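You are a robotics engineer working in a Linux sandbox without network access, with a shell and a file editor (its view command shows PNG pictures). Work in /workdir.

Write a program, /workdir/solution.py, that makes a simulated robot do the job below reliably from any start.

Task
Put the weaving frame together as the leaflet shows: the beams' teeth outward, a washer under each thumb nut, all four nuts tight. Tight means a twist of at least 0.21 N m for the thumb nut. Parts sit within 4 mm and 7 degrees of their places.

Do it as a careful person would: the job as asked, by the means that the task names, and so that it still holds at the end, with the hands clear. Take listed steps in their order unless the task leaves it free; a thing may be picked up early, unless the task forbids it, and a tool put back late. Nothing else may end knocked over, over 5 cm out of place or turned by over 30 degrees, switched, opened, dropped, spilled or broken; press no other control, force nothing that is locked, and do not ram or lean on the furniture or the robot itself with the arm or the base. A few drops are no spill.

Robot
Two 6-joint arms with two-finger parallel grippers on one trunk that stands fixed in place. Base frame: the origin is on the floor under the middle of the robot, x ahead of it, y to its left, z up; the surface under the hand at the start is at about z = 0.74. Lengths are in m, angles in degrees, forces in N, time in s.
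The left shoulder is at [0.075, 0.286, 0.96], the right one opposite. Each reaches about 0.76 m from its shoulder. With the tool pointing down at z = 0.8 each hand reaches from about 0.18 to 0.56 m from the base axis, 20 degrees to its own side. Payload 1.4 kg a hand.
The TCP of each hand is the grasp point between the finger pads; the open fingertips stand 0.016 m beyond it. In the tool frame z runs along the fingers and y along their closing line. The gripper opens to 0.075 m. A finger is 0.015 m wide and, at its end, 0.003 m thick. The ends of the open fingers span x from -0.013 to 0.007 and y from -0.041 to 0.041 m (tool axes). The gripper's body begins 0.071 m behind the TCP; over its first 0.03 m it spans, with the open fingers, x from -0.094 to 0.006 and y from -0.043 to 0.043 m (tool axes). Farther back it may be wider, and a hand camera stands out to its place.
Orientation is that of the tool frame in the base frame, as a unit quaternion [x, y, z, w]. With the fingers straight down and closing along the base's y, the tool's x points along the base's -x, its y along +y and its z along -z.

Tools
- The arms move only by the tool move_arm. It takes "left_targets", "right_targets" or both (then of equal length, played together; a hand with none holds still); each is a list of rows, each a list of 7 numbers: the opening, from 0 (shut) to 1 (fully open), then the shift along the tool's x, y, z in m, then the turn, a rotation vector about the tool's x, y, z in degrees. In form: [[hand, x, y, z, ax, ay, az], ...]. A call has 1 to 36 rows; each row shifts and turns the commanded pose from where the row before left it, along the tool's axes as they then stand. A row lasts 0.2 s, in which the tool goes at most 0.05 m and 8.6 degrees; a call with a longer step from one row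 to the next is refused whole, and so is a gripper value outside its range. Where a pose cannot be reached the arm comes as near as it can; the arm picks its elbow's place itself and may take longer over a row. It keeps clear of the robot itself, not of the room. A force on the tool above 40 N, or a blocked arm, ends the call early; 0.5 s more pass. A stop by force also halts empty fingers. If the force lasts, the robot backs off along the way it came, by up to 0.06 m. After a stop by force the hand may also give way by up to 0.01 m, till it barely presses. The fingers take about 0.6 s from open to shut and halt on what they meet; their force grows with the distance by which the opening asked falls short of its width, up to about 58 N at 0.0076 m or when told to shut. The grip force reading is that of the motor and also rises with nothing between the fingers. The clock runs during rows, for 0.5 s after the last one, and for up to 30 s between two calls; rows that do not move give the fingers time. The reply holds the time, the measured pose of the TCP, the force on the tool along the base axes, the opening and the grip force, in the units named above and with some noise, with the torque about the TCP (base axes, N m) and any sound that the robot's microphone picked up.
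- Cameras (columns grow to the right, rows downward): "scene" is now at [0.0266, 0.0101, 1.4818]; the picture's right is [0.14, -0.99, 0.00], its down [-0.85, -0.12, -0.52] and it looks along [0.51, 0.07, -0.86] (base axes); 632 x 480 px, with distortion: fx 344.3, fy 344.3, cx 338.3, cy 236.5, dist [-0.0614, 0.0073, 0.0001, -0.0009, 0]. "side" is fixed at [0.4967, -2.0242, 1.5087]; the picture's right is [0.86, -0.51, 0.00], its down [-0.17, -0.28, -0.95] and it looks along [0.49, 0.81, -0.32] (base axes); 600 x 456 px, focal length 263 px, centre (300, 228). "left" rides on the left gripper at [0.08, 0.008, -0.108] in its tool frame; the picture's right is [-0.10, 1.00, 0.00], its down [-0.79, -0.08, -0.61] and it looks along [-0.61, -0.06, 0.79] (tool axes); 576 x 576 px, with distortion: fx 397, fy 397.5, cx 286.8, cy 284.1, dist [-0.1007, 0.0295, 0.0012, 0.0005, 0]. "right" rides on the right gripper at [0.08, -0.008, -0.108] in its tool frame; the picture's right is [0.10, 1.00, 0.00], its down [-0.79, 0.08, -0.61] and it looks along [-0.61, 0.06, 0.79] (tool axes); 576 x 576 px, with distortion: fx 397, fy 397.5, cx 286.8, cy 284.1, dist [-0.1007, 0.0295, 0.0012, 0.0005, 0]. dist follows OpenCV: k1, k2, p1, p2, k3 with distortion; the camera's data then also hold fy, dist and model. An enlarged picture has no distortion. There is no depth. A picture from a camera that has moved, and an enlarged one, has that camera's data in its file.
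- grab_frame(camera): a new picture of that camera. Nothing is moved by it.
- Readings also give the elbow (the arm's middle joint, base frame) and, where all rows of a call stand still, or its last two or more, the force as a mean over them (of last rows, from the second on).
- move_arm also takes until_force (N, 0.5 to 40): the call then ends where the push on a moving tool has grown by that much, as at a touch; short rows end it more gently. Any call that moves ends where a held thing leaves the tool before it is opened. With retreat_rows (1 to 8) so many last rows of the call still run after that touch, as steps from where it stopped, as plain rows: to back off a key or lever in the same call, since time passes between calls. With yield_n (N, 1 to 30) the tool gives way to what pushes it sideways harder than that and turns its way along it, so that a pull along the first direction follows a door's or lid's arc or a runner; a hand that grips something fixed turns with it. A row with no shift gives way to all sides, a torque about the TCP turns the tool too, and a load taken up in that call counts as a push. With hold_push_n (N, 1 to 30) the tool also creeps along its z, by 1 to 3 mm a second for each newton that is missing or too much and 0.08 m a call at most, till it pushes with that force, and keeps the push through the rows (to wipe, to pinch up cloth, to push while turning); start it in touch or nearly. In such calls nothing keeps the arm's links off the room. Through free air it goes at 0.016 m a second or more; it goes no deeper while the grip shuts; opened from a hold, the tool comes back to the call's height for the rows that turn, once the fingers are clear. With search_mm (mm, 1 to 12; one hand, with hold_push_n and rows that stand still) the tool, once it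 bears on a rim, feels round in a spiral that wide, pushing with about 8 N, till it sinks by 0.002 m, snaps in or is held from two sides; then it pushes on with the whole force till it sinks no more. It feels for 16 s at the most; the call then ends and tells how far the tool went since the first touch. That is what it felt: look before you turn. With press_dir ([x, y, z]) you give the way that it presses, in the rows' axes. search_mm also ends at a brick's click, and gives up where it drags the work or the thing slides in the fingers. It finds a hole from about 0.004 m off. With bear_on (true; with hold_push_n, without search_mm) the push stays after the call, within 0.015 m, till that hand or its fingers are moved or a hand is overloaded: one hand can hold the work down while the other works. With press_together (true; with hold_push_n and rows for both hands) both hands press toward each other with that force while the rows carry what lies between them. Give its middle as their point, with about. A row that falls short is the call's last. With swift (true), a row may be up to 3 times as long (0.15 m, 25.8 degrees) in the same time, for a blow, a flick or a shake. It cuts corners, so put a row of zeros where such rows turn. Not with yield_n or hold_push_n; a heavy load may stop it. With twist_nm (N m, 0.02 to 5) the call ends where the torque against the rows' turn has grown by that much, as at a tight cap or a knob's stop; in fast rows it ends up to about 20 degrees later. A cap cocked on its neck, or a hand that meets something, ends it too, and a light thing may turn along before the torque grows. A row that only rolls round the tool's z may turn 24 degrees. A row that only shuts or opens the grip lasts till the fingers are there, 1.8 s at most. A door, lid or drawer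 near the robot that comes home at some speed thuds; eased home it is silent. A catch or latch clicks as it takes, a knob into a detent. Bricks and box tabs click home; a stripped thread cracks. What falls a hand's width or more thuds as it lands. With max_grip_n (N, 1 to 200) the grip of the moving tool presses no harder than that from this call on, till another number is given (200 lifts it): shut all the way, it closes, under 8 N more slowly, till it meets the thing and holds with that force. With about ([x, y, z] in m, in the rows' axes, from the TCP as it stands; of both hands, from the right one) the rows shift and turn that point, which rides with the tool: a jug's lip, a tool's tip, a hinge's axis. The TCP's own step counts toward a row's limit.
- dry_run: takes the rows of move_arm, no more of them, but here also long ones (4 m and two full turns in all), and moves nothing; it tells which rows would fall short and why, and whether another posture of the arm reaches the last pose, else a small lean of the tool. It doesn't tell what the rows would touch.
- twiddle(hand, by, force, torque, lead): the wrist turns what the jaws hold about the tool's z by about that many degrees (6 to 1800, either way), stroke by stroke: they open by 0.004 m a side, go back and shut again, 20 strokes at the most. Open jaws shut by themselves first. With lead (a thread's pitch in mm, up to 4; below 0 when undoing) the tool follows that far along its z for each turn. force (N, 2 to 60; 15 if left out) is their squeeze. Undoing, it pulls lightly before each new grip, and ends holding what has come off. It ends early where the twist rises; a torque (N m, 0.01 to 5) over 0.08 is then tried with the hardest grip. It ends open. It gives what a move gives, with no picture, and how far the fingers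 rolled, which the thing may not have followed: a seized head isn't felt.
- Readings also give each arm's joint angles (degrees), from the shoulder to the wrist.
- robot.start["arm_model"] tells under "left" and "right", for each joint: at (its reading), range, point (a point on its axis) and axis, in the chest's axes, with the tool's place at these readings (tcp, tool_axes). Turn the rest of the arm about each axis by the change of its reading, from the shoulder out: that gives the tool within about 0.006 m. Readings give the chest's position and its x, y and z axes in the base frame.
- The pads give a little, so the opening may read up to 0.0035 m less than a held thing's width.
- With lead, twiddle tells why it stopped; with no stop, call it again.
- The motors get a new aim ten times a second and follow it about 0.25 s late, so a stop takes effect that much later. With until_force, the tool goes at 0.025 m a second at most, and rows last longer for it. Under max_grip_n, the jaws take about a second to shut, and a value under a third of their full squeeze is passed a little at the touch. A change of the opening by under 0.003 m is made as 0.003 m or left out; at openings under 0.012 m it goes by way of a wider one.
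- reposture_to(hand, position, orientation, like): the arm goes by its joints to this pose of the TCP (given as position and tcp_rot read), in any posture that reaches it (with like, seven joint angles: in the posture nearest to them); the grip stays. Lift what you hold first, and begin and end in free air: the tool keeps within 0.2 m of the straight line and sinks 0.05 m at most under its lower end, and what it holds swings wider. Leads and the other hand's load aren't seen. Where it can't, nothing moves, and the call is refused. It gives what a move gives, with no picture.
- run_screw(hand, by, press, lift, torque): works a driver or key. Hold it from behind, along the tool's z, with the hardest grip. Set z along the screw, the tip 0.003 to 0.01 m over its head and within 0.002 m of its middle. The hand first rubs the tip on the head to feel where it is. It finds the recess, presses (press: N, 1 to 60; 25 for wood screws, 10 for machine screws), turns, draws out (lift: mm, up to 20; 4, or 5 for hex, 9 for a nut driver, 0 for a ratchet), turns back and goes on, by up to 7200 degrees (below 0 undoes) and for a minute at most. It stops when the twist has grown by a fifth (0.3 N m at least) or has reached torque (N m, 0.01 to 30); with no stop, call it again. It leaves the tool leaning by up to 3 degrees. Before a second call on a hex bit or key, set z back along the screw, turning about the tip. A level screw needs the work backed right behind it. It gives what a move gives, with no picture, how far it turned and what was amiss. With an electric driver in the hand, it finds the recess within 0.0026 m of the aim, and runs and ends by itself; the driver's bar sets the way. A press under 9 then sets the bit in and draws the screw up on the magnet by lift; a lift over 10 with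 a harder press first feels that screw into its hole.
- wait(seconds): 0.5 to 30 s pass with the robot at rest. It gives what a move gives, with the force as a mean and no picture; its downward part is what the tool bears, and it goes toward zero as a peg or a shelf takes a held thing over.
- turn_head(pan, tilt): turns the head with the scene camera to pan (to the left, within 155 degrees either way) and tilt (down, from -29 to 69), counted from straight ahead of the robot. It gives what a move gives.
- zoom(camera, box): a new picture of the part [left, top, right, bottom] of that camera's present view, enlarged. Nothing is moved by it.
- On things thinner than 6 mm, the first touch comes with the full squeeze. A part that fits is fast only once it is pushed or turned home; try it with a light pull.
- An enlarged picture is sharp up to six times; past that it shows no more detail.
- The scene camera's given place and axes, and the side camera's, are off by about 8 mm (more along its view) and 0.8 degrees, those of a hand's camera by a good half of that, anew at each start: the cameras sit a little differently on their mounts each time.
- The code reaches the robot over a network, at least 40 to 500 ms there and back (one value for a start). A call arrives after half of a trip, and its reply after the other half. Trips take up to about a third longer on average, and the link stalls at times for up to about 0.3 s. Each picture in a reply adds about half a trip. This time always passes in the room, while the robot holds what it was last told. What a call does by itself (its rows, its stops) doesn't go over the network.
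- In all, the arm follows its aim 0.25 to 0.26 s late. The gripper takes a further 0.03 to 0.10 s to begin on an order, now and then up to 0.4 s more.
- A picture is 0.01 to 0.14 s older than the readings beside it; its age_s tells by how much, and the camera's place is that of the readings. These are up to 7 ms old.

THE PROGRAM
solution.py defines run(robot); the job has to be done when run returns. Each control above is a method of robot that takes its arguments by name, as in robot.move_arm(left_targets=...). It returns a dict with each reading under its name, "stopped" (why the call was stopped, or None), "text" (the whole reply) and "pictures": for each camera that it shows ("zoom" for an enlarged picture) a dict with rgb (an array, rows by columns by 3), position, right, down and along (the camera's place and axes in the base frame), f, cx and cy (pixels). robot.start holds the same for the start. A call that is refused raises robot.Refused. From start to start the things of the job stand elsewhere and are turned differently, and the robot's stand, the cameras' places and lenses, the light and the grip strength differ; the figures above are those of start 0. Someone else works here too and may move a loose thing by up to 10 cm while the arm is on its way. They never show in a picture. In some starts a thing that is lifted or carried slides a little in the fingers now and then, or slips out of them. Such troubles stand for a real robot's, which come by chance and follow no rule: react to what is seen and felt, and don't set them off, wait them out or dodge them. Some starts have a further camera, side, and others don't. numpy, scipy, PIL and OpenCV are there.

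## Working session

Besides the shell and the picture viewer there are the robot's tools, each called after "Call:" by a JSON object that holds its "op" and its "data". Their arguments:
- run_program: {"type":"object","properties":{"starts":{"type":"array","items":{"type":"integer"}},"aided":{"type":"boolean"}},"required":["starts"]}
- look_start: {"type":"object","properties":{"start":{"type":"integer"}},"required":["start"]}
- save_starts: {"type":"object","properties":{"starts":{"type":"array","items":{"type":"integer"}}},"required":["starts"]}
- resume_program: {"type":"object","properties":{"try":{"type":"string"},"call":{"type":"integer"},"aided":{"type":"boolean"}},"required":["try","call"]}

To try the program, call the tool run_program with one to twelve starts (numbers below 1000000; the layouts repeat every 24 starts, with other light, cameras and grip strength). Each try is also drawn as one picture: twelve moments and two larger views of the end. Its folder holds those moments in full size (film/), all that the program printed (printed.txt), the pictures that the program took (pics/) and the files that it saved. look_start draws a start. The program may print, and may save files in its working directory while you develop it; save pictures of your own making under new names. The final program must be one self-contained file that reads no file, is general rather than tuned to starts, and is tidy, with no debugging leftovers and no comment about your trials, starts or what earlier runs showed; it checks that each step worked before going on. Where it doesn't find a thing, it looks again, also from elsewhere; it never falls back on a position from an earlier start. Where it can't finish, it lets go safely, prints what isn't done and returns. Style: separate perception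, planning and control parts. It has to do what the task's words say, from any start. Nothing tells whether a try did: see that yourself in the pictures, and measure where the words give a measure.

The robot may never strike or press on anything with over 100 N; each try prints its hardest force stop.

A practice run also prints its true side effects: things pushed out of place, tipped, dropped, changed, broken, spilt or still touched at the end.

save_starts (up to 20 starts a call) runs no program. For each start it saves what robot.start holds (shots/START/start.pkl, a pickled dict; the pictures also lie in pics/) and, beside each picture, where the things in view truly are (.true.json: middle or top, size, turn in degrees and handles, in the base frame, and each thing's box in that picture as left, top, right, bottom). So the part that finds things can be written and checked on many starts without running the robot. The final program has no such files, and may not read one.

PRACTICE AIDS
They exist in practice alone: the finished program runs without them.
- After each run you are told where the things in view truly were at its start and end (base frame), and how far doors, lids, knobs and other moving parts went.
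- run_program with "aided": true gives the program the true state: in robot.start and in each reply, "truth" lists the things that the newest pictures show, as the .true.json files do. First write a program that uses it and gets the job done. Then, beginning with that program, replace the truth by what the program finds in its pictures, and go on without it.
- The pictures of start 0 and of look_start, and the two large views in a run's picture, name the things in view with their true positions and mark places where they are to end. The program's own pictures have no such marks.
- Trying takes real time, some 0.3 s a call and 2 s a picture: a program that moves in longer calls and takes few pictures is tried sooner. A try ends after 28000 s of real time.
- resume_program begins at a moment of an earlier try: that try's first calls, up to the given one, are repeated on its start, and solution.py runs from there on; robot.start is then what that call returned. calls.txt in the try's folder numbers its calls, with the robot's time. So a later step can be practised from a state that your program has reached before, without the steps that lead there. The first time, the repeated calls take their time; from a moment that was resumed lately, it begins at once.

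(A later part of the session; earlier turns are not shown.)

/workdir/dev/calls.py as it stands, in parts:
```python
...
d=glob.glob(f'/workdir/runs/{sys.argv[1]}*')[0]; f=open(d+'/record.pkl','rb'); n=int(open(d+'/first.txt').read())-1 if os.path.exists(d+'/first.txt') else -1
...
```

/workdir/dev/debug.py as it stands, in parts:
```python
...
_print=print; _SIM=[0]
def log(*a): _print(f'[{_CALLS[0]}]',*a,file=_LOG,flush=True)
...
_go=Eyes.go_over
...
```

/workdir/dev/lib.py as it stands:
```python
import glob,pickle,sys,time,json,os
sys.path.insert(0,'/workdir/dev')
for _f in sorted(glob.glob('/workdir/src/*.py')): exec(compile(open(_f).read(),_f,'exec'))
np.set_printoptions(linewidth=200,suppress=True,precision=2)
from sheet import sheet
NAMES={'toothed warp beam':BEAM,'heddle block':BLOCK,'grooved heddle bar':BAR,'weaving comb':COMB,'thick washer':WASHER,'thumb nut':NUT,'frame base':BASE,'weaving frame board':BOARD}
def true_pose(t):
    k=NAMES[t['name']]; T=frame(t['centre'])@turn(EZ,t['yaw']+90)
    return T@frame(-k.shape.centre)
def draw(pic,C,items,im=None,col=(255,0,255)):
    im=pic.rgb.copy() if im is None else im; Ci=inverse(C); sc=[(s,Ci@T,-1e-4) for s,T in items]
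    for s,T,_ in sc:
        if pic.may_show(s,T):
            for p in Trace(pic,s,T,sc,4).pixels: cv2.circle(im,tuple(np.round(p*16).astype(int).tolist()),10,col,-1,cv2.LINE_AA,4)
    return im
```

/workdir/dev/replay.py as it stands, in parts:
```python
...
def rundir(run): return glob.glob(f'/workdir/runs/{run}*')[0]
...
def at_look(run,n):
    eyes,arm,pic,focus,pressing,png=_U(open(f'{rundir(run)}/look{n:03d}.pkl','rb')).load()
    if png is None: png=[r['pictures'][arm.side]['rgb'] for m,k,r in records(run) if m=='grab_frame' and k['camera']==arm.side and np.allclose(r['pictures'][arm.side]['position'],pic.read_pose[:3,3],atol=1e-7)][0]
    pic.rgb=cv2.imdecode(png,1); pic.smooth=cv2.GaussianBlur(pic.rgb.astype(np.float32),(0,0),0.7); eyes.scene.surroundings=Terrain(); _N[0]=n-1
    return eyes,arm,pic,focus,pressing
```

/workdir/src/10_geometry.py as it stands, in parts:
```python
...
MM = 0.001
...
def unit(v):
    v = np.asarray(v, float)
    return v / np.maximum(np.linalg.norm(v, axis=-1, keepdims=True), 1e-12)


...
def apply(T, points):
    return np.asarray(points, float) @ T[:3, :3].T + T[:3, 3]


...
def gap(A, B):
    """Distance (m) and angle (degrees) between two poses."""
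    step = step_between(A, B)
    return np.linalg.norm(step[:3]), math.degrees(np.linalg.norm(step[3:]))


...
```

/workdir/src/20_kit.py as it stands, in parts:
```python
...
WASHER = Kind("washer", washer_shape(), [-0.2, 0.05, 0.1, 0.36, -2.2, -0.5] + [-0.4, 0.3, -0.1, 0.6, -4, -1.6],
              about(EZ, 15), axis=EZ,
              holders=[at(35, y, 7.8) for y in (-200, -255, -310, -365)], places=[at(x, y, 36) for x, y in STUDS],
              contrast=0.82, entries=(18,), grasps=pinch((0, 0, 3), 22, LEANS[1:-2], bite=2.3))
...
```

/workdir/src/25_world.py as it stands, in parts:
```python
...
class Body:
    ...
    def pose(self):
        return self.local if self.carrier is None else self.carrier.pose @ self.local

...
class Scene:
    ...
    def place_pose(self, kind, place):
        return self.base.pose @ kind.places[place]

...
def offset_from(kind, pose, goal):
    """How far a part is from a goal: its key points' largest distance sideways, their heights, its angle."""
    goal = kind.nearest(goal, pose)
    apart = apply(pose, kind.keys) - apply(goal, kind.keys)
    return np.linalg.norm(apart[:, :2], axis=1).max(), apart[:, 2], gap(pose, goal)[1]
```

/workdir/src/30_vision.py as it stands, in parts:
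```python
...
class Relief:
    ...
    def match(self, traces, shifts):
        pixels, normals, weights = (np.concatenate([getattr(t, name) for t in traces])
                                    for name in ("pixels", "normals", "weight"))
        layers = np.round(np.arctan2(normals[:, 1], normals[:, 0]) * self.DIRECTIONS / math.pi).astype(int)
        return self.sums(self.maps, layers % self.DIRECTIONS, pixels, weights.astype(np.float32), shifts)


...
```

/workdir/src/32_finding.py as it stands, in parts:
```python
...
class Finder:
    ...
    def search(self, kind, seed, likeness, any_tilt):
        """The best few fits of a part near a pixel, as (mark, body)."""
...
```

```bash
cd /workdir; W=200 dev/R 031_start32 140 340 | head -150
```

```text
[140] l52 0.53/830 b0.9/382 t 0.5/0.1 m 0.96 d 0.0/0.1
[143] l53 0.54/934 b0.8/436 t 0.8/0.1 m 0.78 d 1.8/6.9
[146] l54 0.58/576 b0.8/478 t 0.7/0.2 m 0.8 d 0.1/0.3 P [-1. -1.9 37.8] 0.0
[148] l55 0.59/578 b0.8/452 t 0.4/0.1 m 0.76 d 0.1/0.4 P [0.4 -0.6 22.4] 0.5
[150] l56 0.60/567 b0.8/450 t 0.4/0.2 m 0.72 d 0.1/0.2 P [0.1 -0.2 13.3] 0.5
[152] l57 0.59/551 b0.8/450 t 0.3/0.1 m 0.54 d 0.0/0.3 P [0.1 -0.2 2.4] 0.3
[155] l58 0.57/634 b0.8/466 t 0.3/0.0 m 0.73 d 0.8/4.1
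[155] MOVE left washer from [451.3 -84.1 758.9] cost 2.0 lean 28 w 0.022 to 1 t=284
[157] l59 0.56/680 b0.0/0 t 1.4/0.1 m 0.97 d 0.1/0.3
[160] l60 0.59/571 b0.0/0 t 0.1/0.1 m 1.07 d 0.1/0.1
[162] l61 0.58/522 b0.0/0 t 0.3/0.0 m 1.02 d 0.1/0.4
[165] l62 0.59/566 b0.0/0 t 0.1/0.0 m 0.82 d 2.3/1.4
[165] SETBACK Looking again: the washer cannot be set down as it is held. hover<seat<carry<fill<work sim 292 real 300
[182] SURVEY 6s base [422.7 170.3] comb [528 -187 789]; block [285 -15 772]; block~ [474 -121 767]; bar [399 550 760]; nut [293 -163 756]; nut [275 -96 756]; nut [410 -173 756]; nut~ [338 -259 751]; w
[182] MOVE left washer from [451.4 -85.1 762.3] cost 1.9 lean 27 w 0.022 to 1 t=325
[185] l63 0.57/698 b0.0/0 t 1.2/0.1 m 0.7 d 2.0/0.3
[187] l64 0.55/572 b0.0/0 t 0.4/0.0 m 0.64 d 1.2/0.1
[189] l65 0.56/526 b0.0/0 t 0.1/0.0 m 0.71 d 0.8/0.4
[193] l66 0.55/513 b0.0/0 t 0.7/0.0 m 0.68 d 0.2/0.7
[198] l67 0.54/529 b0.0/0 t 0.5/0.1 m 0.72 d 0.1/1.4
[199] SETBACK Looking again: the fingers did not close on the washer as they should. take<carry<fill<work sim 341 real 345
[212] SURVEY 7s base [422.7 170.3] comb [528 -187 789]; block [285 -15 772]; block~ [474 -121 766]; bar [399 550 760]; nut [293 -163 756]; nut [275 -96 756]; nut [410 -173 756]; nut~ [338 -259 751]; w
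[212] MOVE left washer from [453.8 -87. 758.8] cost 2.0 lean 28 w 0.022 to 1 t=360
[215] l68 0.56/651 b0.0/0 t 0.9/0.2 m 1.0 d 0.6/0.2
[217] l69 0.60/517 b0.0/0 t 1.1/0.1 m 1.08 d 0.1/0.1
[221] l70 0.57/482 b0.0/0 t 0.1/0.1 m 1.06 d 0.0/0.1
[224] l71 0.60/460 b0.0/0 t 0.2/0.1 m 0.61 d 0.7/0.6
[226] l72 0.54/1270 b0.7/664 t 1.4/0.2 m 1.07 d 0.0/0.1 P [-0.4 0.3 37.9] 0.3
[228] l73 0.54/1287 b0.7/714 t 0.6/0.1 m 1.08 d 0.0/0.1 P [0.1 -0.2 23.1] 0.1
[230] l74 0.54/1281 b0.8/704 t 1.2/0.2 m 1.02 d 0.0/0.1 P [2.3 -2.1 19.] 0.7
[232] l75 0.54/1283 b0.8/707 t 1.7/0.2 m 0.96 d 0.0/0.1 P [3.2 -2.7 19.1] 1.7
[234] l76 0.54/1238 b0.7/695 t 1.0/0.2 m 0.95 d 0.0/0.0 P [-1.5 1.6 13.3] 0.6
[236] l77 0.53/1173 b0.7/714 t 0.1/0.2 m 0.96 d 0.0/0.0 P [-0.5 0.1 0.8] 0.1
[239] l78 0.54/1312 b0.7/734 t 0.5/0.1 m 0.97 d 0.6/0.3
[239] MOVE right washer from [452.8 -193.9 758.8] cost 0.0 lean 0 w 0.022 to 3 t=440
[243] r79 0.43/765 b0.1/0 t 3.0/0.3 m 1.02 d 0.8/0.1
[245] r80 0.39/644 b0.1/2 t 0.5/0.1 m 0.88 d 0.1/0.0
[248] r81 0.37/597 b0.0/0 t 0.4/0.1 m 0.88 d 0.1/0.2
[253] r82 0.38/602 b0.0/1 t 0.6/0.0 m 0.85 d 0.0/0.2
[256] r83 0.42/731 b0.3/7 t 0.6/0.0 m 0.74 d 2.1/6.1
[256] SETBACK Looking again: the washer cannot be set down as it is held. hover<seat<carry<fill<work sim 428 real 462
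[272] SURVEY 7s base [422.6 170.3] comb [528 -187 789]; block [285 -15 772]; block~ [474 -121 766]; bar [399 550 760]; nut [293 -163 756]; nut [275 -96 756]; nut [410 -173 756]; nut~ [338 -260 751]; w
[272] MOVE right washer from [451.2 -191.6 758.8] cost 0.3 lean 10 w 0.022 to 3 t=486
[274] r84 0.51/774 b0.7/64 t 1.7/0.1 m 1.03 d 0.6/0.0
[276] r85 0.50/664 b0.7/38 t 0.2/0.1 m 0.99 d 0.1/0.0
[278] r86 0.52/617 b0.6/33 t 0.3/0.1 m 0.98 d 0.1/0.1
[281] r87 0.36/651 b0.7/49 t 0.9/0.1 m 0.98 d 0.2/0.1
[283] r88 0.48/909 b0.8/685 t 1.3/0.1 m 1.04 d 0.0/0.1 P [-0.9 -0.7 40.4] 0.3
[285] r89 0.51/832 b0.8/629 t 0.5/0.1 m 1.05 d 0.0/0.1 P [0.2 -0.7 21.7] 0.2
[287] r90 0.50/805 b0.9/620 t 0.8/0.0 m 0.91 d 0.0/0.1 P [0.4 -0.2 12.3] 0.3
[289] r91 0.50/790 b0.8/619 t 0.6/0.2 m 0.88 d 0.0/0.1 P [0.2 -0.4 0.2] 0.4
[292] r92 0.51/877 b0.8/636 t 0.5/0.0 m 0.96 d 0.3/0.4
[292] MOVE right block from [473.2 -121.3 767.3] cost 4.2 lean 3 w 0.02 to (([321. , -219.2, 764.]), -89, 90) t=527
[294] r93 0.58/875 b0.6/5 t 0.9/0.3 m 0.78 d 0.6/1.0
[294] True FOUND AGAIN 1/0 False 0s
[296] r94 0.56/842 b0.0/0 t 0.6/0.1 m 0.83 d 1.5/1.2
[298] r95 0.58/825 b0.0/0 t 0.4/0.0 m 0.82 d 0.4/0.1
[301] r96 0.57/761 b0.0/0 t 0.8/0.1 m 0.86 d 0.3/0.7
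[303] r97 0.53/440 b0.7/52 t 1.1/0.1 m 0.89 d 0.2/0.2
[305] r98 0.52/439 b0.7/52 t 0.0/0.0 m 0.9 d 0.1/0.1
[309] r99 0.45/712 b0.7/71 t 0.3/0.1 m 0.1 d 0.0/0.0
[309] MOVE left washer from [450.7 -141.5 758.8] cost 3.1 lean 35 w 0.022 to 2 t=560
[313] l100 0.61/750 b0.0/0 t 1.3/0.2 m 1.11 d 0.2/0.0
[315] l101 0.59/704 b0.0/0 t 0.4/0.1 m 1.15 d 0.1/0.0
[317] l102 0.59/646 b0.0/0 t 0.3/0.1 m 1.1 d 0.2/0.2
[319] l103 0.60/660 b0.0/0 t 0.2/0.1 m 1.13 d 0.0/0.0
[322] l104 0.60/649 b0.0/0 t 0.5/0.1 m 0.92 d 1.2/0.7
[324] l105 0.59/789 b0.9/481 t 0.6/0.1 m 0.62 d 0.1/0.1 P [-1.2 -1. 36.6] 0.0
[326] l106 0.56/702 b0.8/445 t 0.2/0.1 m 0.8 d 0.0/0.1 P [0.5 -0.6 21.9] 0.2
[328] l107 0.57/697 b0.8/453 t 1.1/0.2 m 0.25 d 0.0/0.0 P [9.3 1.1 19.] 2.0
[328] SETBACK Looking again: the washer is not in the fingers as it was. check_load<enter<seat<carry<fill<work sim 545 real 604
```

```bash
cd /workdir; cat dev/crop.py dev/why.py dev/raw.py dev/replay.py; python3 dev/crop.py 4 110 031_start32:61,62,65,67,70,71,82,83,103,104,106,107
```

```text
# crop.py COLS HALF [CY] run:n,n run:n ... : the fingers' region of look pictures, enlarged
import sys,glob,cv2,numpy as np
a=sys.argv[1:]; cols=int(a.pop(0)); h=int(a.pop(0)); cy=int(a.pop(0)) if a[0].isdigit() else 245; ims=[]; S=min(1260//cols,480)
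for it in a:
  r,ns=it.split(':'); d=glob.glob(f'/workdir/runs/{r}*')[0] if r!='rp' else '/tmp/rp'
  for n in ns.split(','):
    im=cv2.imread(f'{d}/look{int(n):03d}.jpg'); im=cv2.resize(im[max(cy-h,0):cy+h,max(288-h,0):288+h],(S,S),interpolation=cv2.INTER_CUBIC); cv2.putText(im,n,(2,14),0,.5,(0,0,255),1); ims.append(im)
while len(ims)%cols: ims.append(ims[0]*0)
cv2.imwrite('/workdir/pics/s.png',np.vstack([np.hstack(ims[i:i+cols]) for i in range(0,len(ims),cols)]))
# why.py COLS run:n:x0:y0:size ... : the focus's edge points, coloured by trust (green good, red none)
exec(open('/workdir/dev/replay.py').read())
def why(r,n,quiet=False):
    e,arm,pic,f,p=at_look(r,int(n)); 
    for b in e.scene.parts+[e.scene.base]: b.kind=globals()[b.kind.name.upper()]
    got=[]; run0=Fit.run
    def rr(self,s):
        x=run0(self,s)
        for i,t in enumerate(self.things):
            if t.pieces[0][0] is f.kind.shape and gap(t.prior,f.local if f.carrier is arm else f.pose)[0]<.02 and (len(self.things)==1)==(f.carrier is arm): got.append((t.presence,self,i))
        return x
    Fit.run=rr
    try: m=_go(e,arm,pic,f,p)
    except Setback as s: m=-1
    Fit.run=run0
    if not got: return m,pic,None,None,None
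    _,fit,i=got[0] if f.carrier is arm else max(got,key=lambda g:g[0]); tr=[t for j,_,t in fit.traces() if j==i][0]; tr.search(3)
    mis,w,_,seen=tr.equations(inverse(fit.viewer.pose@fit.mount)@fit.things[i].pose,.9)
    return m,pic,tr,mis*seen[:,2]/pic.focal[0]*1000,w/tr.weight
if __name__=='__main__':
  a=sys.argv[1:]; cols=int(a.pop(0)); ims=[]; S=min(1260//cols,630)
  for it in a:
    r,n,x,y,w=it.split(':'); x,y,w=int(x),int(y),int(w); m,pic,tr,mis,t=why(r,n)
    im=cv2.resize(pic.rgb[y:y+w,x:x+w],(S,S),interpolation=cv2.INTER_CUBIC)
    for p,v,o in zip(tr.pixels,t,tr.outline): cv2.circle(im,tuple(np.round(((p-(x,y)+.5)*S/w-.5)*16).astype(int).tolist()),32 if o else 18,(0,255,0) if v>.5 else (255,255,0) if v>.2 else (0,0,255),-1,cv2.LINE_AA,4)
    _print(it,'%.2f'%m,'outline misfit %.2f mm'%np.median(mis[tr.outline&(t>.1)]),len(tr),tr.outline.sum(),tr.distinct.sum()); ims.append(im)
  sheet(ims,'/workdir/pics/s.png',cols)
# raw.py COLS run:n:x0:y0:size ... : raw crops of look pictures
exec(open('/workdir/dev/replay.py').read())
a=sys.argv[1:]; cols=int(a.pop(0)); ims=[]; S=min(1260//cols,630)
for it in a:
    r,n,x,y,w=it.split(':'); x,y,w=int(x),int(y),int(w); e,arm,pic,f,p=at_look(r,int(n))
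    ims.append(cv2.resize(pic.rgb[y:y+w,x:x+w],(S,S),interpolation=cv2.INTER_CUBIC))
sheet(ims,'/workdir/pics/s.png',cols)
# usage: exec; replay(run, upto=None) feeds a run's recorded replies to the present code (cwd /tmp/rp)
import glob,pickle,sys,os,time
REPLAY=True
os.makedirs('/tmp/rp',exist_ok=True); os.chdir('/tmp/rp')
for _f in glob.glob('look*'): os.remove(_f)
exec(open('/workdir/dev/lib.py').read())
exec(compile(open('/workdir/dev/debug.py').read(),'/workdir/dev/debug.py','exec'))
class End(BaseException): pass
def rundir(run): return glob.glob(f'/workdir/runs/{run}*')[0]
@functools.lru_cache(1)
def records(run):
    f=open(rundir(run)+'/record.pkl','rb'); out=[]
    while True:
        try: out.append(pickle.load(f))
        except EOFError: return out
def thaw(r): return dict(r,pictures={c:dict(p,rgb=cv2.imdecode(p['rgb'],1)) for c,p in r['pictures'].items()})
class Replay:
    class Refused(Exception): pass
    def __init__(s,run,skip=0,upto=10**9):
        s.rec=records(run); s.start=thaw(s.rec[0][2]); s.i=0; s.upto=upto; s.arms=[]; s.moved=None
        try: first=int(open(rundir(run)+'/first.txt').read())
        except OSError: first=0
        while skip>first: s.i+=1; skip-=isinstance(s.rec[s.i][2],dict)
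    def __getattr__(s,n):
        def g(**k):
            s.i+=1
            if n=='move_arm' and s.i<len(s.rec) and s.rec[s.i][0]!=n: s.i-=1; _CALLS[0]-=1; return thaw(s.moved)
            if n=='grab_frame':
                while s.i<len(s.rec) and s.rec[s.i][0]=='move_arm':
                    s.moved=s.rec[s.i][2]; s.i+=1; _CALLS[0]+=1
                    for a in s.arms: a.note(s.moved)
            if s.i<len(s.rec) and s.rec[s.i][0]=='move_arm': s.moved=s.rec[s.i][2]
            if s.i>=len(s.rec) or _CALLS[0]>=s.upto: raise End('end of record')
            m,_,r=s.rec[s.i]
            if m!=n: raise End(f'diverged at {_CALLS[0]+1}: {n} vs {m}')
            if isinstance(r,str): raise s.Refused(r)
            return thaw(r)
        return g
def at_snap(run,call,upto=10**9):
    r=Replay(run,call,upto); Proxy(r); h=restore(f'{rundir(run)}/snap{call:04d}.pkl'); r.arms=h.arms; return h
def at_look(run,n):
    eyes,arm,pic,focus,pressing,png=_U(open(f'{rundir(run)}/look{n:03d}.pkl','rb')).load()
    if png is None: png=[r['pictures'][arm.side]['rgb'] for m,k,r in records(run) if m=='grab_frame' and k['camera']==arm.side and np.allclose(r['pictures'][arm.side]['position'],pic.read_pose[:3,3],atol=1e-7)][0]
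    pic.rgb=cv2.imdecode(png,1); pic.smooth=cv2.GaussianBlur(pic.rgb.astype(np.float32),(0,0),0.7); eyes.scene.surroundings=Terrain(); _N[0]=n-1
    return eyes,arm,pic,focus,pressing
```

View /workdir/pics/s.png

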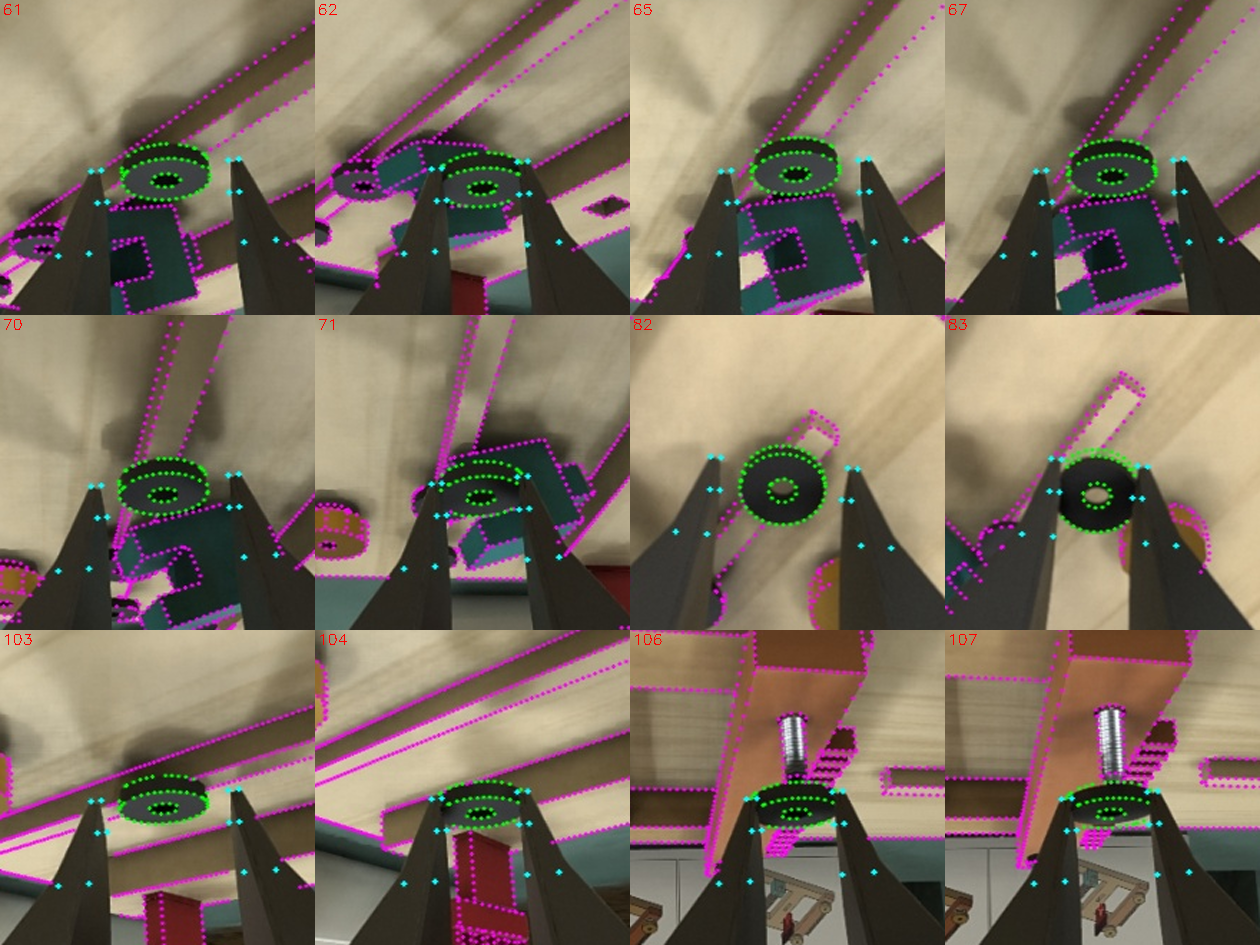

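```bash
cd /workdir; for r in 031_start28 031_start30 031_start48; do echo == $r; grep -nE "washer" runs/$r/log.txt | grep -v SURVEY | sed 's/  */ /g; s/np.float64//g; s/array//g' | cut -c1-130; done; W=110 dev/R 031_start28 205 219; W=110 dev/R 031_start30 195 211;  W=110 dev/R 031_start30 305 318; W=110 dev/R 031_start30 355 370
```

```text
== 031_start28
58:[141] MOVE right washer from [ 500.1 -177.4 758.8] cost 2.1 lean 28 w 0.022 to 1 t=229
70:[169] MOVE right washer from [ 499.7 -232.2 758.8] cost 7.0 lean 0 w 0.022 to (([343., 22., 749.]), 0, 0) t=275
78:[187] MOVE left washer from [343.3 20.8 751. ] cost 0.6 lean 10 w 0.022 to 0 t=306
89:[219] SETBACK Looking again: the washer does not sit in its place. seat<carry<fill<work sim 354 real 370
91:[230] MOVE right washer from [ 499.3 -286.6 758.8] cost 0.3 lean 10 w 0.022 to 3 t=382
96:[239] SETBACK Looking again: the washer cannot be set down as it is held. hover<seat<carry<fill<work sim 382 real 397
98:[251] MOVE right washer from [ 500.5 -121.8 758.8] cost 0.3 lean 10 w 0.022 to 3 t=419
109:[274] SLIDE right washer [ 505.8 -286. 757.2] by [-80. 0. 0.] lean 28
113:[281] SETBACK Looking again: the washer has not come along. slide<carry<fill<work sim 448 real 472
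123:[308] MOVE right washer from [ 507.6 -285.9 756. ] cost 3.6 lean 10 w 0.022 to 2 t=520
126:[310] SETBACK Looking again: no washer can be taken to its place. fill<work sim 499 real 527
128:[320] MOVE right washer from [ 507.3 -285.8 756.5] cost 3.4 lean 7 w 0.022 to 2 t=540
== 031_start30
72:[176] MOVE left washer from [545.2 -78.1 758.8] cost 4.5 lean 35 w 0.022 to 0 t=401
87:[211] SETBACK Looking again: the washer is not in the fingers as it was. check_load<enter<seat<carry<fill<work sim 338 real 468
89:[228] MOVE left washer from [392.3 284.7 752.7] cost 2.0 lean 28 w 0.022 to 0 t=506
109:[270] MOVE right washer from [ 545.7 -132.9 758.8] cost 5.3 lean 35 w 0.022 to 1 t=622
120:[294] MOVE right washer from [ 546. -187.9 758.8] cost 0.5 lean 10 w 0.022 to 3 t=689
131:[318] SETBACK Looking again: the washer does not sit in its place. seat<carry<fill<work sim 498 real 731
133:[331] MOVE right washer from [ 546.9 -242.8 758.8] cost 6.7 lean 10 w 0.022 to (([385., 55., 749.]), 1, 0) t=747
141:[348] MOVE left washer from [384.8 54. 751. ] cost 0.0 lean 0 w 0.022 to 2 t=782
151:[370] SETBACK Looking again: the washer does not sit in its place. seat<carry<fill<work sim 580 real 836
== 031_start48
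50:[121] MOVE right washer from [ 539.5 -192. 758.8] cost 3.1 lean 35 w 0.022 to 1 t=227
61:[144] MOVE right washer from [ 539.1 -246.8 758.8] cost 8.4 lean 0 w 0.022 to (([380.5, -3.5, 749. ]), 0, 0) t=270
71:[173] MOVE left washer from [380.7 -4. 751. ] cost 2.0 lean 28 w 0.022 to 0 t=317
82:[198] MOVE right washer from [ 538.5 -301.5 758.9] cost 0.3 lean 10 w 0.022 to 3 t=366
104:[247] MOVE right washer from [ 539.1 -136.8 758.9] cost 4.4 lean 35 w 0.022 to 2 t=451
[205] l74 0.67/611 b1.1/443 t 0.2/0.0 m 0.82 d 0.1/1.4
[208] l75 0.68/644 b1.0/487 t 0.4/0.0 m 1.14 d 0.3/0.1
[210] l76 0.54/710 b0.7/412 t 1.7/0.2 m 1.05 d 0.0/0.1 P [-0.5 1.2 40.] 0.1
[212] l77 0.55/695 b0.7/396 t 0.8/0.1 m 1.02 d 0.0/0.1 P [-0.2 -0.8 22.5] 0.1
[214] l78 0.53/668 b0.7/388 t 0.7/0.1 m 0.97 d 0.0/0.1 P [-0.9 -0.5 10.6] 0.3
[216] l79 0.52/652 b0.7/395 t 0.6/0.1 m 0.75 d 0.0/0.1 P [-0.3 -0.8 -1.] 0.4
[219] l80 0.54/709 b0.8/379 t 0.6/0.1 m 0.85 d 0.3/6.5
[219] SETBACK Looking again: the washer does not sit in its place. seat<carry<fill<work sim 354 real 370
[197] l73 0.62/942 b1.1/331 t 0.4/0.1 m 0.99 d 4.5/1.1
[199] l74 0.53/1125 b0.8/751 t 1.0/0.2 m 0.9 d 0.2/0.1 P [-0.5 2.4 37.4] 0.3
[201] l75 0.52/993 b0.8/726 t 0.7/0.1 m 0.94 d 0.1/0.1 P [-0.3 -1.3 22.9] 0.1
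[203] l76 0.50/981 b0.8/717 t 0.5/0.0 m 0.91 d 0.1/0.0 P [0.7 -1.4 21.9] 0.1
[205] l77 0.52/978 b0.8/714 t 0.2/0.0 m 0.91 d 0.1/0.0 P [-1. -0.7 20.4] 0.3
[207] l78 0.51/972 b0.8/708 t 0.1/0.1 m 0.85 d 0.1/0.0 P [0. 0.1 20.4] 0.1
[209] l79 0.53/976 b0.9/708 t 2.5/0.3 m 0.89 d 1.0/9.3 P [0.3 1.3 17.8] 8.7
[211] l80 0.49/922 b0.8/641 t 2.6/0.2 m 0.23 d 0.0/0.0 P [-0.4 1.4 11.7] 0.2
[211] SETBACK Looking again: the washer is not in the fingers as it was. check_load<enter<seat<carry<fill<work
[305] r113 0.54/649 b0.5/6 t 0.6/0.1 m 0.77 d 1.0/0.1
[307] r114 0.53/590 b0.7/410 t 0.9/0.1 m 1.09 d 0.1/0.2 P [-2.2 -0.4 37.1] 0.3
[309] r115 0.51/557 b0.7/394 t 0.8/0.1 m 1.02 d 0.1/0.2 P [1.1 0.5 22.2] 0.3
[311] r116 0.53/571 b0.7/408 t 0.9/0.1 m 0.99 d 0.1/0.2 P [0.3 -0.7 19.8] 0.1
[313] r117 0.52/580 b0.7/423 t 0.3/0.1 m 0.93 d 0.0/0.3 P [-0.8 -0.9 13.2] 0.2
[315] r118 0.53/572 b0.7/434 t 0.9/0.1 m 0.89 d 0.0/0.2 P [-0.7 0.1 1.5] 0.4
[318] r119 0.53/664 b0.7/453 t 0.5/0.0 m 0.96 d 0.4/6.4
[318] SETBACK Looking again: the washer does not sit in its place. seat<carry<fill<work sim 498 real 731
[356] l129 0.57/426 b0.6/212 t 0.5/0.1 m 1.0 d 0.2/0.3
[359] l130 0.63/429 b0.8/248 t 0.5/0.1 m 1.15 d 0.2/0.2
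[361] l131 0.67/743 b1.0/540 t 0.8/0.2 m 1.16 d 0.0/0.2 P [-0.9 -0.6 38.3] 0.2
[363] l132 0.67/702 b1.0/516 t 0.3/0.1 m 1.16 d 0.0/0.1 P [-0.4 -0. 23.8] 0.1
[365] l133 0.67/646 b1.0/477 t 0.5/0.1 m 0.99 d 0.0/0.1 P [-0.6 0.9 12.6] 0.2
[367] l134 0.65/606 b1.0/460 t 0.6/0.1 m 0.98 d 0.0/0.0 P [-0.6 0.9 0.4] 0.2
[370] l135 0.64/702 b0.9/474 t 0.2/0.1 m 0.91 d 1.0/9.4
[370] SETBACK Looking again: the washer does not sit in its place. seat<carry<fill<work sim 580 real 836
```

```bash
cd /workdir; python3 dev/crop.py 4 130 230 031_start28:79,80 031_start30:119,135,71,72,73,78,79,80 031_start28:84,85; cat > /tmp/a.py <<'E'
exec(open('/workdir/dev/replay.py').read())
for r,n in (('031_start28',80),('031_start30',119),('031_start30',135)):
    e,arm,pic,f,p=at_look(r,n); m=_go(e,arm,pic,f,p)
    pl=min(range(4),key=lambda i:gap(e.scene.place_pose(WASHER,i),f.pose)[0])
    s,h,a=offset_from(WASHER,f.pose,e.scene.place_pose(WASHER,pl)); _print(m,s*1000,h*1000,a,np.degrees(np.sqrt(np.diag(f.spread))[3:]))
E
python3 /tmp/a.py
```

```text
0.848001127196878 0.14158559529323095 [0.3] 6.471494170684118 [5.2 5.4 7.3]
0.9582477614019412 0.35903919164294845 [0.1] 6.191742682605777 [5.8 5.1 7.6]
0.912486375247226 0.9277083565486887 [0.4] 9.376174706467758 [3.7 4.6 7.4]
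```

View /workdir/pics/s.png

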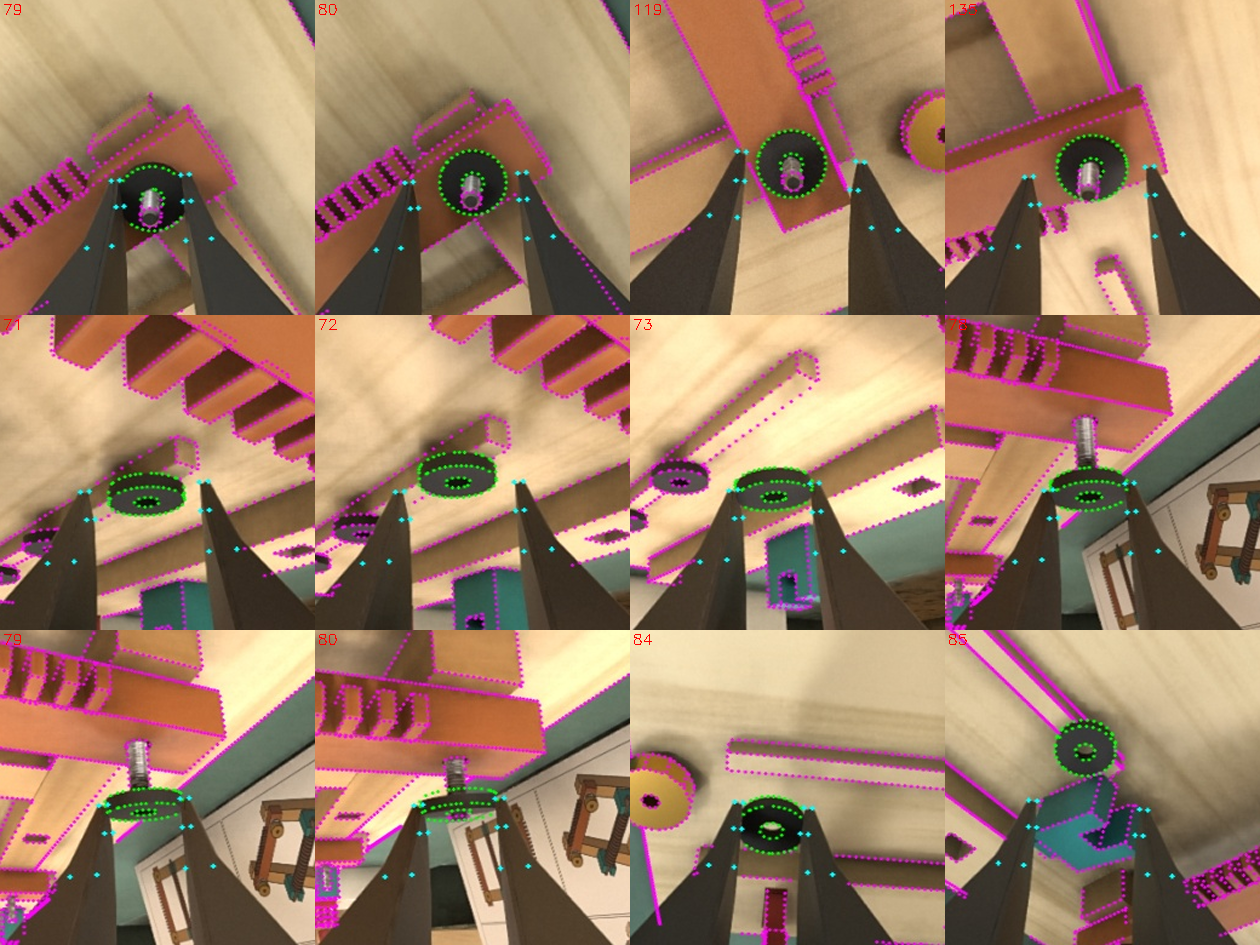

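```bash
cd /workdir; W=110 dev/R 031_start30 176 197;  W=110 dev/R 031_start28 230 239; W=110 dev/R 031_start48 121 143; W=110 dev/R 031_start48 198 270; cat dev/calls.py
```

```text
[176] l66 0.62/798 b0.8/275 t 0.2/0.0 m 0.95 d 0.6/0.1
[176] MOVE left washer from [545.2 -78.1 758.8] cost 4.5 lean 35 w 0.022 to 0 t=401
[178] l67 0.57/1026 b1.0/328 t 1.3/0.2 m 1.18 d 0.5/0.0
[180] l68 0.56/1004 b1.0/452 t 0.2/0.1 m 1.22 d 0.1/0.6
[182] l69 0.55/1013 b1.0/493 t 0.7/0.0 m 1.21 d 0.1/0.2
[184] l70 0.54/1016 b1.1/488 t 0.6/0.1 m 1.2 d 0.2/0.0
[186] l71 0.51/1011 b1.1/484 t 1.5/0.1 m 1.18 d 0.5/0.2
[194] l72 0.55/982 b1.0/444 t 1.9/0.1 m 1.2 d 0.4/0.0
[197] l73 0.62/942 b1.1/331 t 0.4/0.1 m 0.99 d 4.5/1.1
[230] SURVEY 6s base [477. 78.3] comb [574 -282 789]; block~ [529 -94 760]; block [615 -211 772]; bar [386 474
[230] MOVE right washer from [499.3 -286.6 758.8] cost 0.3 lean 10 w 0.022 to 3 t=382
[232] r81 0.66/595 b0.0/0 t 1.5/0.2 m 1.12 d 0.1/0.1
[234] r82 0.67/553 b0.0/0 t 0.2/0.1 m 1.03 d 0.1/0.1
[236] r83 0.63/510 b0.0/0 t 0.4/0.1 m 0.89 d 0.1/0.2
[239] r84 0.66/554 b0.0/0 t 0.6/0.1 m 0.75 d 4.3/4.1
[239] SETBACK Looking again: the washer cannot be set down as it is held. hover<seat<carry<fill<work sim 382 r
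[121] l45 0.58/806 b0.8/291 t 0.6/0.2 m 0.87 d 0.2/0.1
[121] MOVE right washer from [539.5 -192. 758.8] cost 3.1 lean 35 w 0.022 to 1 t=227
[124] r46 0.59/881 b0.0/0 t 1.8/0.2 m 1.07 d 0.2/0.1
[126] r47 0.59/820 b0.0/0 t 1.1/0.1 m 1.14 d 0.1/0.0
[128] r48 0.60/799 b0.0/0 t 0.6/0.1 m 1.14 d 0.0/0.1
[131] r49 0.58/842 b0.0/0 t 0.4/0.1 m 1.05 d 0.7/0.8
[133] r50 0.60/979 b0.8/645 t 1.7/0.2 m 0.8 d 0.0/0.3 P [1.3 -0.2 40.9] 0.6
[135] r51 0.61/1070 b0.9/736 t 0.5/0.1 m 0.79 d 0.0/0.2 P [-0.5 -0.8 21.4] 0.2
[137] r52 0.62/1057 b0.9/723 t 0.3/0.0 m 0.82 d 0.0/0.1 P [0.1 -0.2 21.] 0.3
[139] r53 0.58/1055 b0.9/731 t 0.4/0.1 m 0.92 d 0.0/0.2 P [-0.2 -0. 12.4] 0.2
[141] r54 0.57/1064 b0.8/746 t 0.3/0.2 m 0.84 d 0.0/0.1 P [0.1 0.1 0.5] 0.2
[198] l74 0.63/843 b0.9/663 t 0.4/0.0 m 1.02 d 0.5/0.1
[198] MOVE right washer from [538.5 -301.5 758.9] cost 0.3 lean 10 w 0.022 to 3 t=366
[202] r75 0.60/691 b0.0/0 t 1.9/0.2 m 1.13 d 0.1/0.2
[204] r76 0.61/639 b0.0/0 t 0.6/0.1 m 1.1 d 0.1/0.3
[206] r77 0.53/615 b0.0/0 t 1.3/0.1 m 1.0 d 0.2/0.2
[209] r78 0.50/623 b0.0/0 t 1.7/0.1 m 1.03 d 0.2/0.0
[212] r79 0.62/694 b0.0/0 t 0.6/0.1 m 1.15 d 0.4/0.2
[214] r80 0.54/930 b0.8/612 t 1.7/0.3 m 1.14 d 0.0/0.2 P [-1.1 -0.5 39.5] 0.5
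[216] r81 0.52/832 b0.7/584 t 0.7/0.2 m 1.1 d 0.0/0.2 P [0.9 -0.7 22.6] 0.3
[218] r82 0.49/835 b0.7/572 t 1.2/0.2 m 1.1 d 0.0/0.0 P [0.9 -1.4 21.2] 0.1
[220] r83 0.51/820 b0.7/566 t 0.4/0.1 m 1.06 d 0.0/0.1 P [-0.2 -1.3 19.8] 0.1
[222] r84 0.53/815 b0.8/567 t 0.5/0.1 m 1.11 d 0.0/0.1 P [-0.5 -0.4 20.2] 0.1
[224] r85 0.53/764 b0.8/538 t 0.6/0.1 m 1.02 d 0.0/0.0 P [-0.2 0.2 14.5] 0.1
[226] r86 0.55/664 b0.8/483 t 0.8/0.1 m 0.97 d 0.0/0.0 P [0.5 0.8 1.5] 0.2
[229] r87 0.53/802 b0.8/522 t 0.2/0.0 m 1.05 d 0.6/0.1
[229] MOVE right block from [566.7 -131.2 767.2] cost 4.1 lean 31 w 0.02 to (([448. , -321.5, 749.]), 150, 0) 
[231] r88 0.59/1024 b0.8/507 t 1.1/0.2 m 0.96 d 0.3/0.4
[233] r89 0.59/1064 b0.8/504 t 0.7/0.1 m 1.03 d 0.4/0.5
[236] r90 0.52/906 b0.7/409 t 0.3/0.1 m 1.05 d 0.5/0.7
[239] r91 0.57/913 b0.8/496 t 0.6/0.1 m 0.73 d 0.5/0.7
[241] r92 0.59/414 b0.0/0 t 1.4/0.3 m 0.93 d 0.2/0.2
[243] r93 0.58/358 b0.0/0 t 0.5/0.0 m 0.91 d 0.1/0.2
[247] r94 0.63/547 b0.0/0 t 1.1/0.1 m 0.92 d 1.5/0.2
[247] MOVE right washer from [539.1 -136.8 758.9] cost 4.4 lean 35 w 0.022 to 2 t=451
[249] r95 0.54/1031 b0.8/423 t 1.8/0.2 m 1.06 d 0.1/0.1
[251] r96 0.53/900 b0.7/377 t 1.2/0.2 m 1.09 d 0.1/0.2
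[253] r97 0.51/868 b0.7/395 t 1.2/0.1 m 1.08 d 0.2/0.3
[256] r98 0.48/884 b0.6/421 t 0.5/0.0 m 1.04 d 0.2/0.2
[259] r99 0.52/911 b0.8/364 t 0.2/0.1 m 1.08 d 0.3/0.2
[261] r100 0.58/753 b0.9/505 t 2.7/0.3 m 1.25 d 0.1/0.4 P [0.1 0.9 38.1] 0.5
[263] r101 0.55/743 b0.8/515 t 1.5/0.1 m 0.92 d 0.0/0.3 P [1.4 -2. 21.9] 0.7
[265] r102 0.55/731 b0.9/498 t 0.9/0.1 m 0.96 d 0.0/0.1 P [1. -1.4 20.4] 0.2
[267] r103 0.57/754 b0.9/519 t 0.2/0.0 m 0.96 d 0.0/0.1 P [1.1 -0.4 21.3] 0.2
[269] r104 0.52/776 b0.9/531 t 0.8/0.1 m 1.02 d 0.0/0.0 P [0.1 0.6 21.] 0.2
# calls.py RUN FROM TO : readings of the recorded calls
import pickle,glob,sys,numpy as np,os
np.set_printoptions(linewidth=200,suppress=True,precision=1)
d=glob.glob(f'/workdir/runs/{sys.argv[1]}*')[0]; f=open(d+'/record.pkl','rb'); n=int(open(d+'/first.txt').read())-1 if os.path.exists(d+'/first.txt') else -1
while True:
    try: name,k,r=pickle.load(f)
    except EOFError: break
    if not isinstance(r,dict): continue
    n+=1
    if int(sys.argv[2])<=n<=int(sys.argv[3]) and 'left_position' in r and name!='start':
        s='left' if 'left_targets' in k or k.get('hand')=='left' else 'right'; rows=np.array(k.get(s+'_targets',[[0]*7]))
        print(n,s[0],f"t{r['time_s']:.1f}",len(rows),rows[:,1:4].sum(0)*1000,rows[:,4:].sum(0),{a:b for a,b in k.items() if 'targets' not in a} or '','p',np.array(r[s+'_position'])*1000,'F',r[s+'_contact_force'],'T',r[s+'_wrist_torque'],'o',r[s+'_opening'],r[s+'_grip_force'],r['stopped'] or '')
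        if len(sys.argv)>4: print(r['text'])
```

```bash
cd /workdir; python3 dev/calls.py 031_start30 179 197 | cut -c1-190; cat > /tmp/a.py <<'E'
exec(open('/workdir/dev/replay.py').read())
import re
for r in ('031_start28','031_start30','031_start32','031_start48'):
    L=open(rundir(r)+'/log.txt').read().split('\n'); out=[]
    for i,l in enumerate(L):
        if 'MOVE' in l and 'washer' in l:
            ns=[]
            for l2 in L[i+1:]:
                m=re.match(r'\[\d+\] [lr](\d+) ',l2)
                if 'MOVE' in l2 or 'SETBACK' in l2: break
                if m: ns.append(int(m[1]))
            row=[]; held=0
            for n in ns[2:]:
                e,arm,pic,f,p=at_look(r,n)
                try: _go(e,arm,pic,f,p)
                except Setback: pass
                tip=apply(arm.pose,np.array([[6,0,16]])*MM)[0]; c=apply(f.pose,np.zeros(3)); out_=unit(arm.pose[:3,2]*[1,1,0]-arm.pose[:3,0]*[1,1,0]); d=(tip-c)*1000
                row.append(f"{'H' if f.carrier is arm else ''}({-d@out_:.1f},{d@arm.pose[:3,1]:.1f},{d[2]:.1f})")
                held+=f.carrier is arm
                if held==2: break
            _print(r[-2:],re.search(r'lean \d+',l)[0],ns[0],' '.join(row))
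E
python3 /tmp/a.py
```

```text
179 l t306.4 3 [15.6 -0.5 19.7] [ 0.4 -0.1  0.1]  p [545.2 -77.1 783.1] F [0.0, -0.2, 1.6] T [0.01, -0.04, -0.03] o 0.0319 0.1 
181 l t307.8 2 [ 4.2 -2.5  6.2] [-0.2  0.1 -0.3]  p [543.5 -78.1 774.8] F [1.3, -1.9, 0.2] T [0.02, 0.02, 0.0] o 0.0319 0.0 
183 l t309.0 1 [-0.9 -0.9 -0.4] [ 0.   0.1 -0.1]  p [543.3 -79.8 775.3] F [-3.0, 1.2, 0.1] T [-0.02, 0.0, 0.01] o 0.0319 0.1 
185 l t310.2 1 [ 0.1 -0.8 -0.2] [-0.1  0.2 -0.1]  p [542.4 -80.6 776. ] F [5.0, -3.8, -0.7] T [-0.01, 0.03, 0.03] o 0.0319 0.0 
187 l t311.5 1 [-2.1  1.  -1. ] [-0.2 -0.3 -0.1]  p [544.6 -81.3 778.2] F [-2.0, 2.5, 0.9] T [0.0, 0.0, -0.01] o 0.0319 0.1 
188 l t312.3 1 [ 0.5  0.  -0.2] [-0.1 -0.1 -0. ]  p [542.9 -79.9 775.9] F [2.5, -1.7, -0.8] T [0.04, 0.0, -0.01] o 0.0319 0.1 
189 l t313.2 1 [-0.7  0.2 -0.3] [-0.  -0.1 -0. ]  p [543.  -79.9 776. ] F [-2.1, 1.9, 0.8] T [-0.02, -0.02, 0.0] o 0.0319 0.0 
190 l t314.0 1 [ 0.2 -0.2  0.3] [0.1 0.1 0.1]  p [543.  -80.8 777.1] F [2.6, -3.1, 0.6] T [0.01, -0.02, 0.01] o 0.0319 0.1 
191 l t314.8 1 [0.2 1.6 0. ] [ 0.   0.1 -0. ]  p [543.4 -79.  776.6] F [2.9, -2.4, -0.4] T [0.02, 0.04, -0.01] o 0.0319 0.1 
192 l t315.6 1 [-0.3  0.2  0.1] [0.1 0.  0.1]  p [545.5 -79.7 779.6] F [-1.8, 2.6, 1.1] T [-0.03, 0.0, 0.0] o 0.0319 0.1 
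193 l t316.4 1 [ 0.9 -0.2  0.6] [ 0.1  0.1 -0. ]  p [545.9 -80.2 778.8] F [-3.5, 2.3, -0.3] T [-0.03, 0.02, 0.01] o 0.0319 0.0 
195 l t318.2 2 [0. 0. 0.] [0. 0. 0.] {'max_grip_n': 45} p [545.7 -80.3 779.2] F [-2.0, 1.9, 0.5] T [-0.05, -0.02, -0.04] o 0.0209 40.3 
196 l t319.6 4 [-16.4   1.9 -22.3] [-0.2  0.  -0. ]  p [545.6 -80.5 801.3] F [0.4, -0.8, -1.2] T [-0.04, -0.01, 0.03] o 0.0209 40.4 
28 lean 28 53 (0.4,-0.3,0.8) (0.7,-0.1,0.4) H(0.7,-0.1,0.3) H(0.7,-0.1,0.3)
28 lean 0 64 (6.6,-0.3,1.0) H(5.8,-0.1,1.6) H(5.8,-0.1,1.7)
28 lean 10 71 (7.9,-0.5,2.4) (7.1,0.6,2.3) H(6.8,-0.0,2.4) H(6.8,-0.1,2.4)
28 lean 10 81 (4.2,-0.3,1.0) H(3.9,0.0,-3.3)
28 lean 10 85 (4.9,0.1,0.8) H(5.0,-0.1,0.6) H(5.0,-0.1,0.7)
28 lean 10 104 
28 lean 7 105 (-0.1,0.3,1.6) H(1.0,-0.1,0.9) H(1.4,-0.2,0.3)
30 lean 35 67 (1.5,1.1,-0.2) (0.4,1.0,0.5) (1.6,-0.5,-0.3) (-1.9,0.1,4.4) H(-2.0,-0.1,-0.1) H(-1.8,-0.1,0.0)
30 lean 28 81 (0.6,1.2,0.4) (0.7,-0.9,0.2) (2.0,-0.7,0.2) H(2.1,-0.3,0.1) H(2.1,-0.3,0.1)
30 lean 35 100 (1.0,0.6,0.3) H(1.2,0.0,-0.2) H(1.2,0.0,-0.2)
30 lean 10 110 (7.3,0.1,2.7) H(8.2,-0.1,2.2) H(8.3,-0.1,2.2)
30 lean 10 120 (6.7,0.2,2.4) H(6.0,-0.0,2.7) H(5.9,-0.0,2.8)
30 lean 0 127 (6.4,0.7,0.7) H(6.6,-0.0,0.6) H(6.6,-0.1,0.5)
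32 lean 10 50 (6.9,0.2,2.7) H(7.7,-0.2,1.1) H(7.6,-0.3,2.1)
32 lean 28 59 (1.8,-0.1,0.6) H(1.7,-0.3,-1.7)
32 lean 27 63 (0.3,-0.1,1.4) (1.8,0.2,-0.5) (1.2,-0.4,1.3)
32 lean 28 68 (1.3,0.5,0.5) H(1.6,-0.1,-0.2) H(1.6,-0.1,-0.2)
32 lean 0 79 (6.8,0.2,-0.1) (6.4,-0.1,0.6) H(7.0,0.1,-1.4)
32 lean 10 84 (4.5,0.1,0.6) H(4.7,-0.1,0.4) H(4.7,-0.1,0.5)
32 lean 35 100 (1.6,0.8,0.3) (0.4,0.4,0.5) H(0.8,-0.0,-0.7) H(0.8,-0.0,-0.7)
32 lean 0 108 (6.0,-0.7,0.5)
32 lean 0 111 (5.9,0.1,-0.0)
32 lean 0 124 (4.8,0.7,0.0) (6.1,-0.5,0.1)
32 lean 0 128 (6.5,-0.5,-0.2)
32 lean 0 131 (6.1,-0.3,0.4)
48 lean 35 46 (0.5,-0.7,1.3) H(0.8,0.1,0.6) H(0.8,0.1,0.6)
48 lean 0 56 (7.0,0.9,0.4) (5.2,-0.7,0.6) (5.5,-0.1,0.7) H(5.5,0.1,0.7) H(5.5,0.1,0.7)
48 lean 28 65 (1.8,-0.1,1.1) H(1.9,0.0,0.9) H(1.9,0.0,0.9)
48 lean 10 75 (4.7,-1.1,0.0) (4.0,0.1,1.1) H(4.2,0.0,0.9) H(4.3,-0.0,0.8)
48 lean 35 95 (0.6,-0.5,2.1) (0.4,0.0,0.2) H(0.5,0.0,-0.0) H(0.5,0.0,0.1)
```

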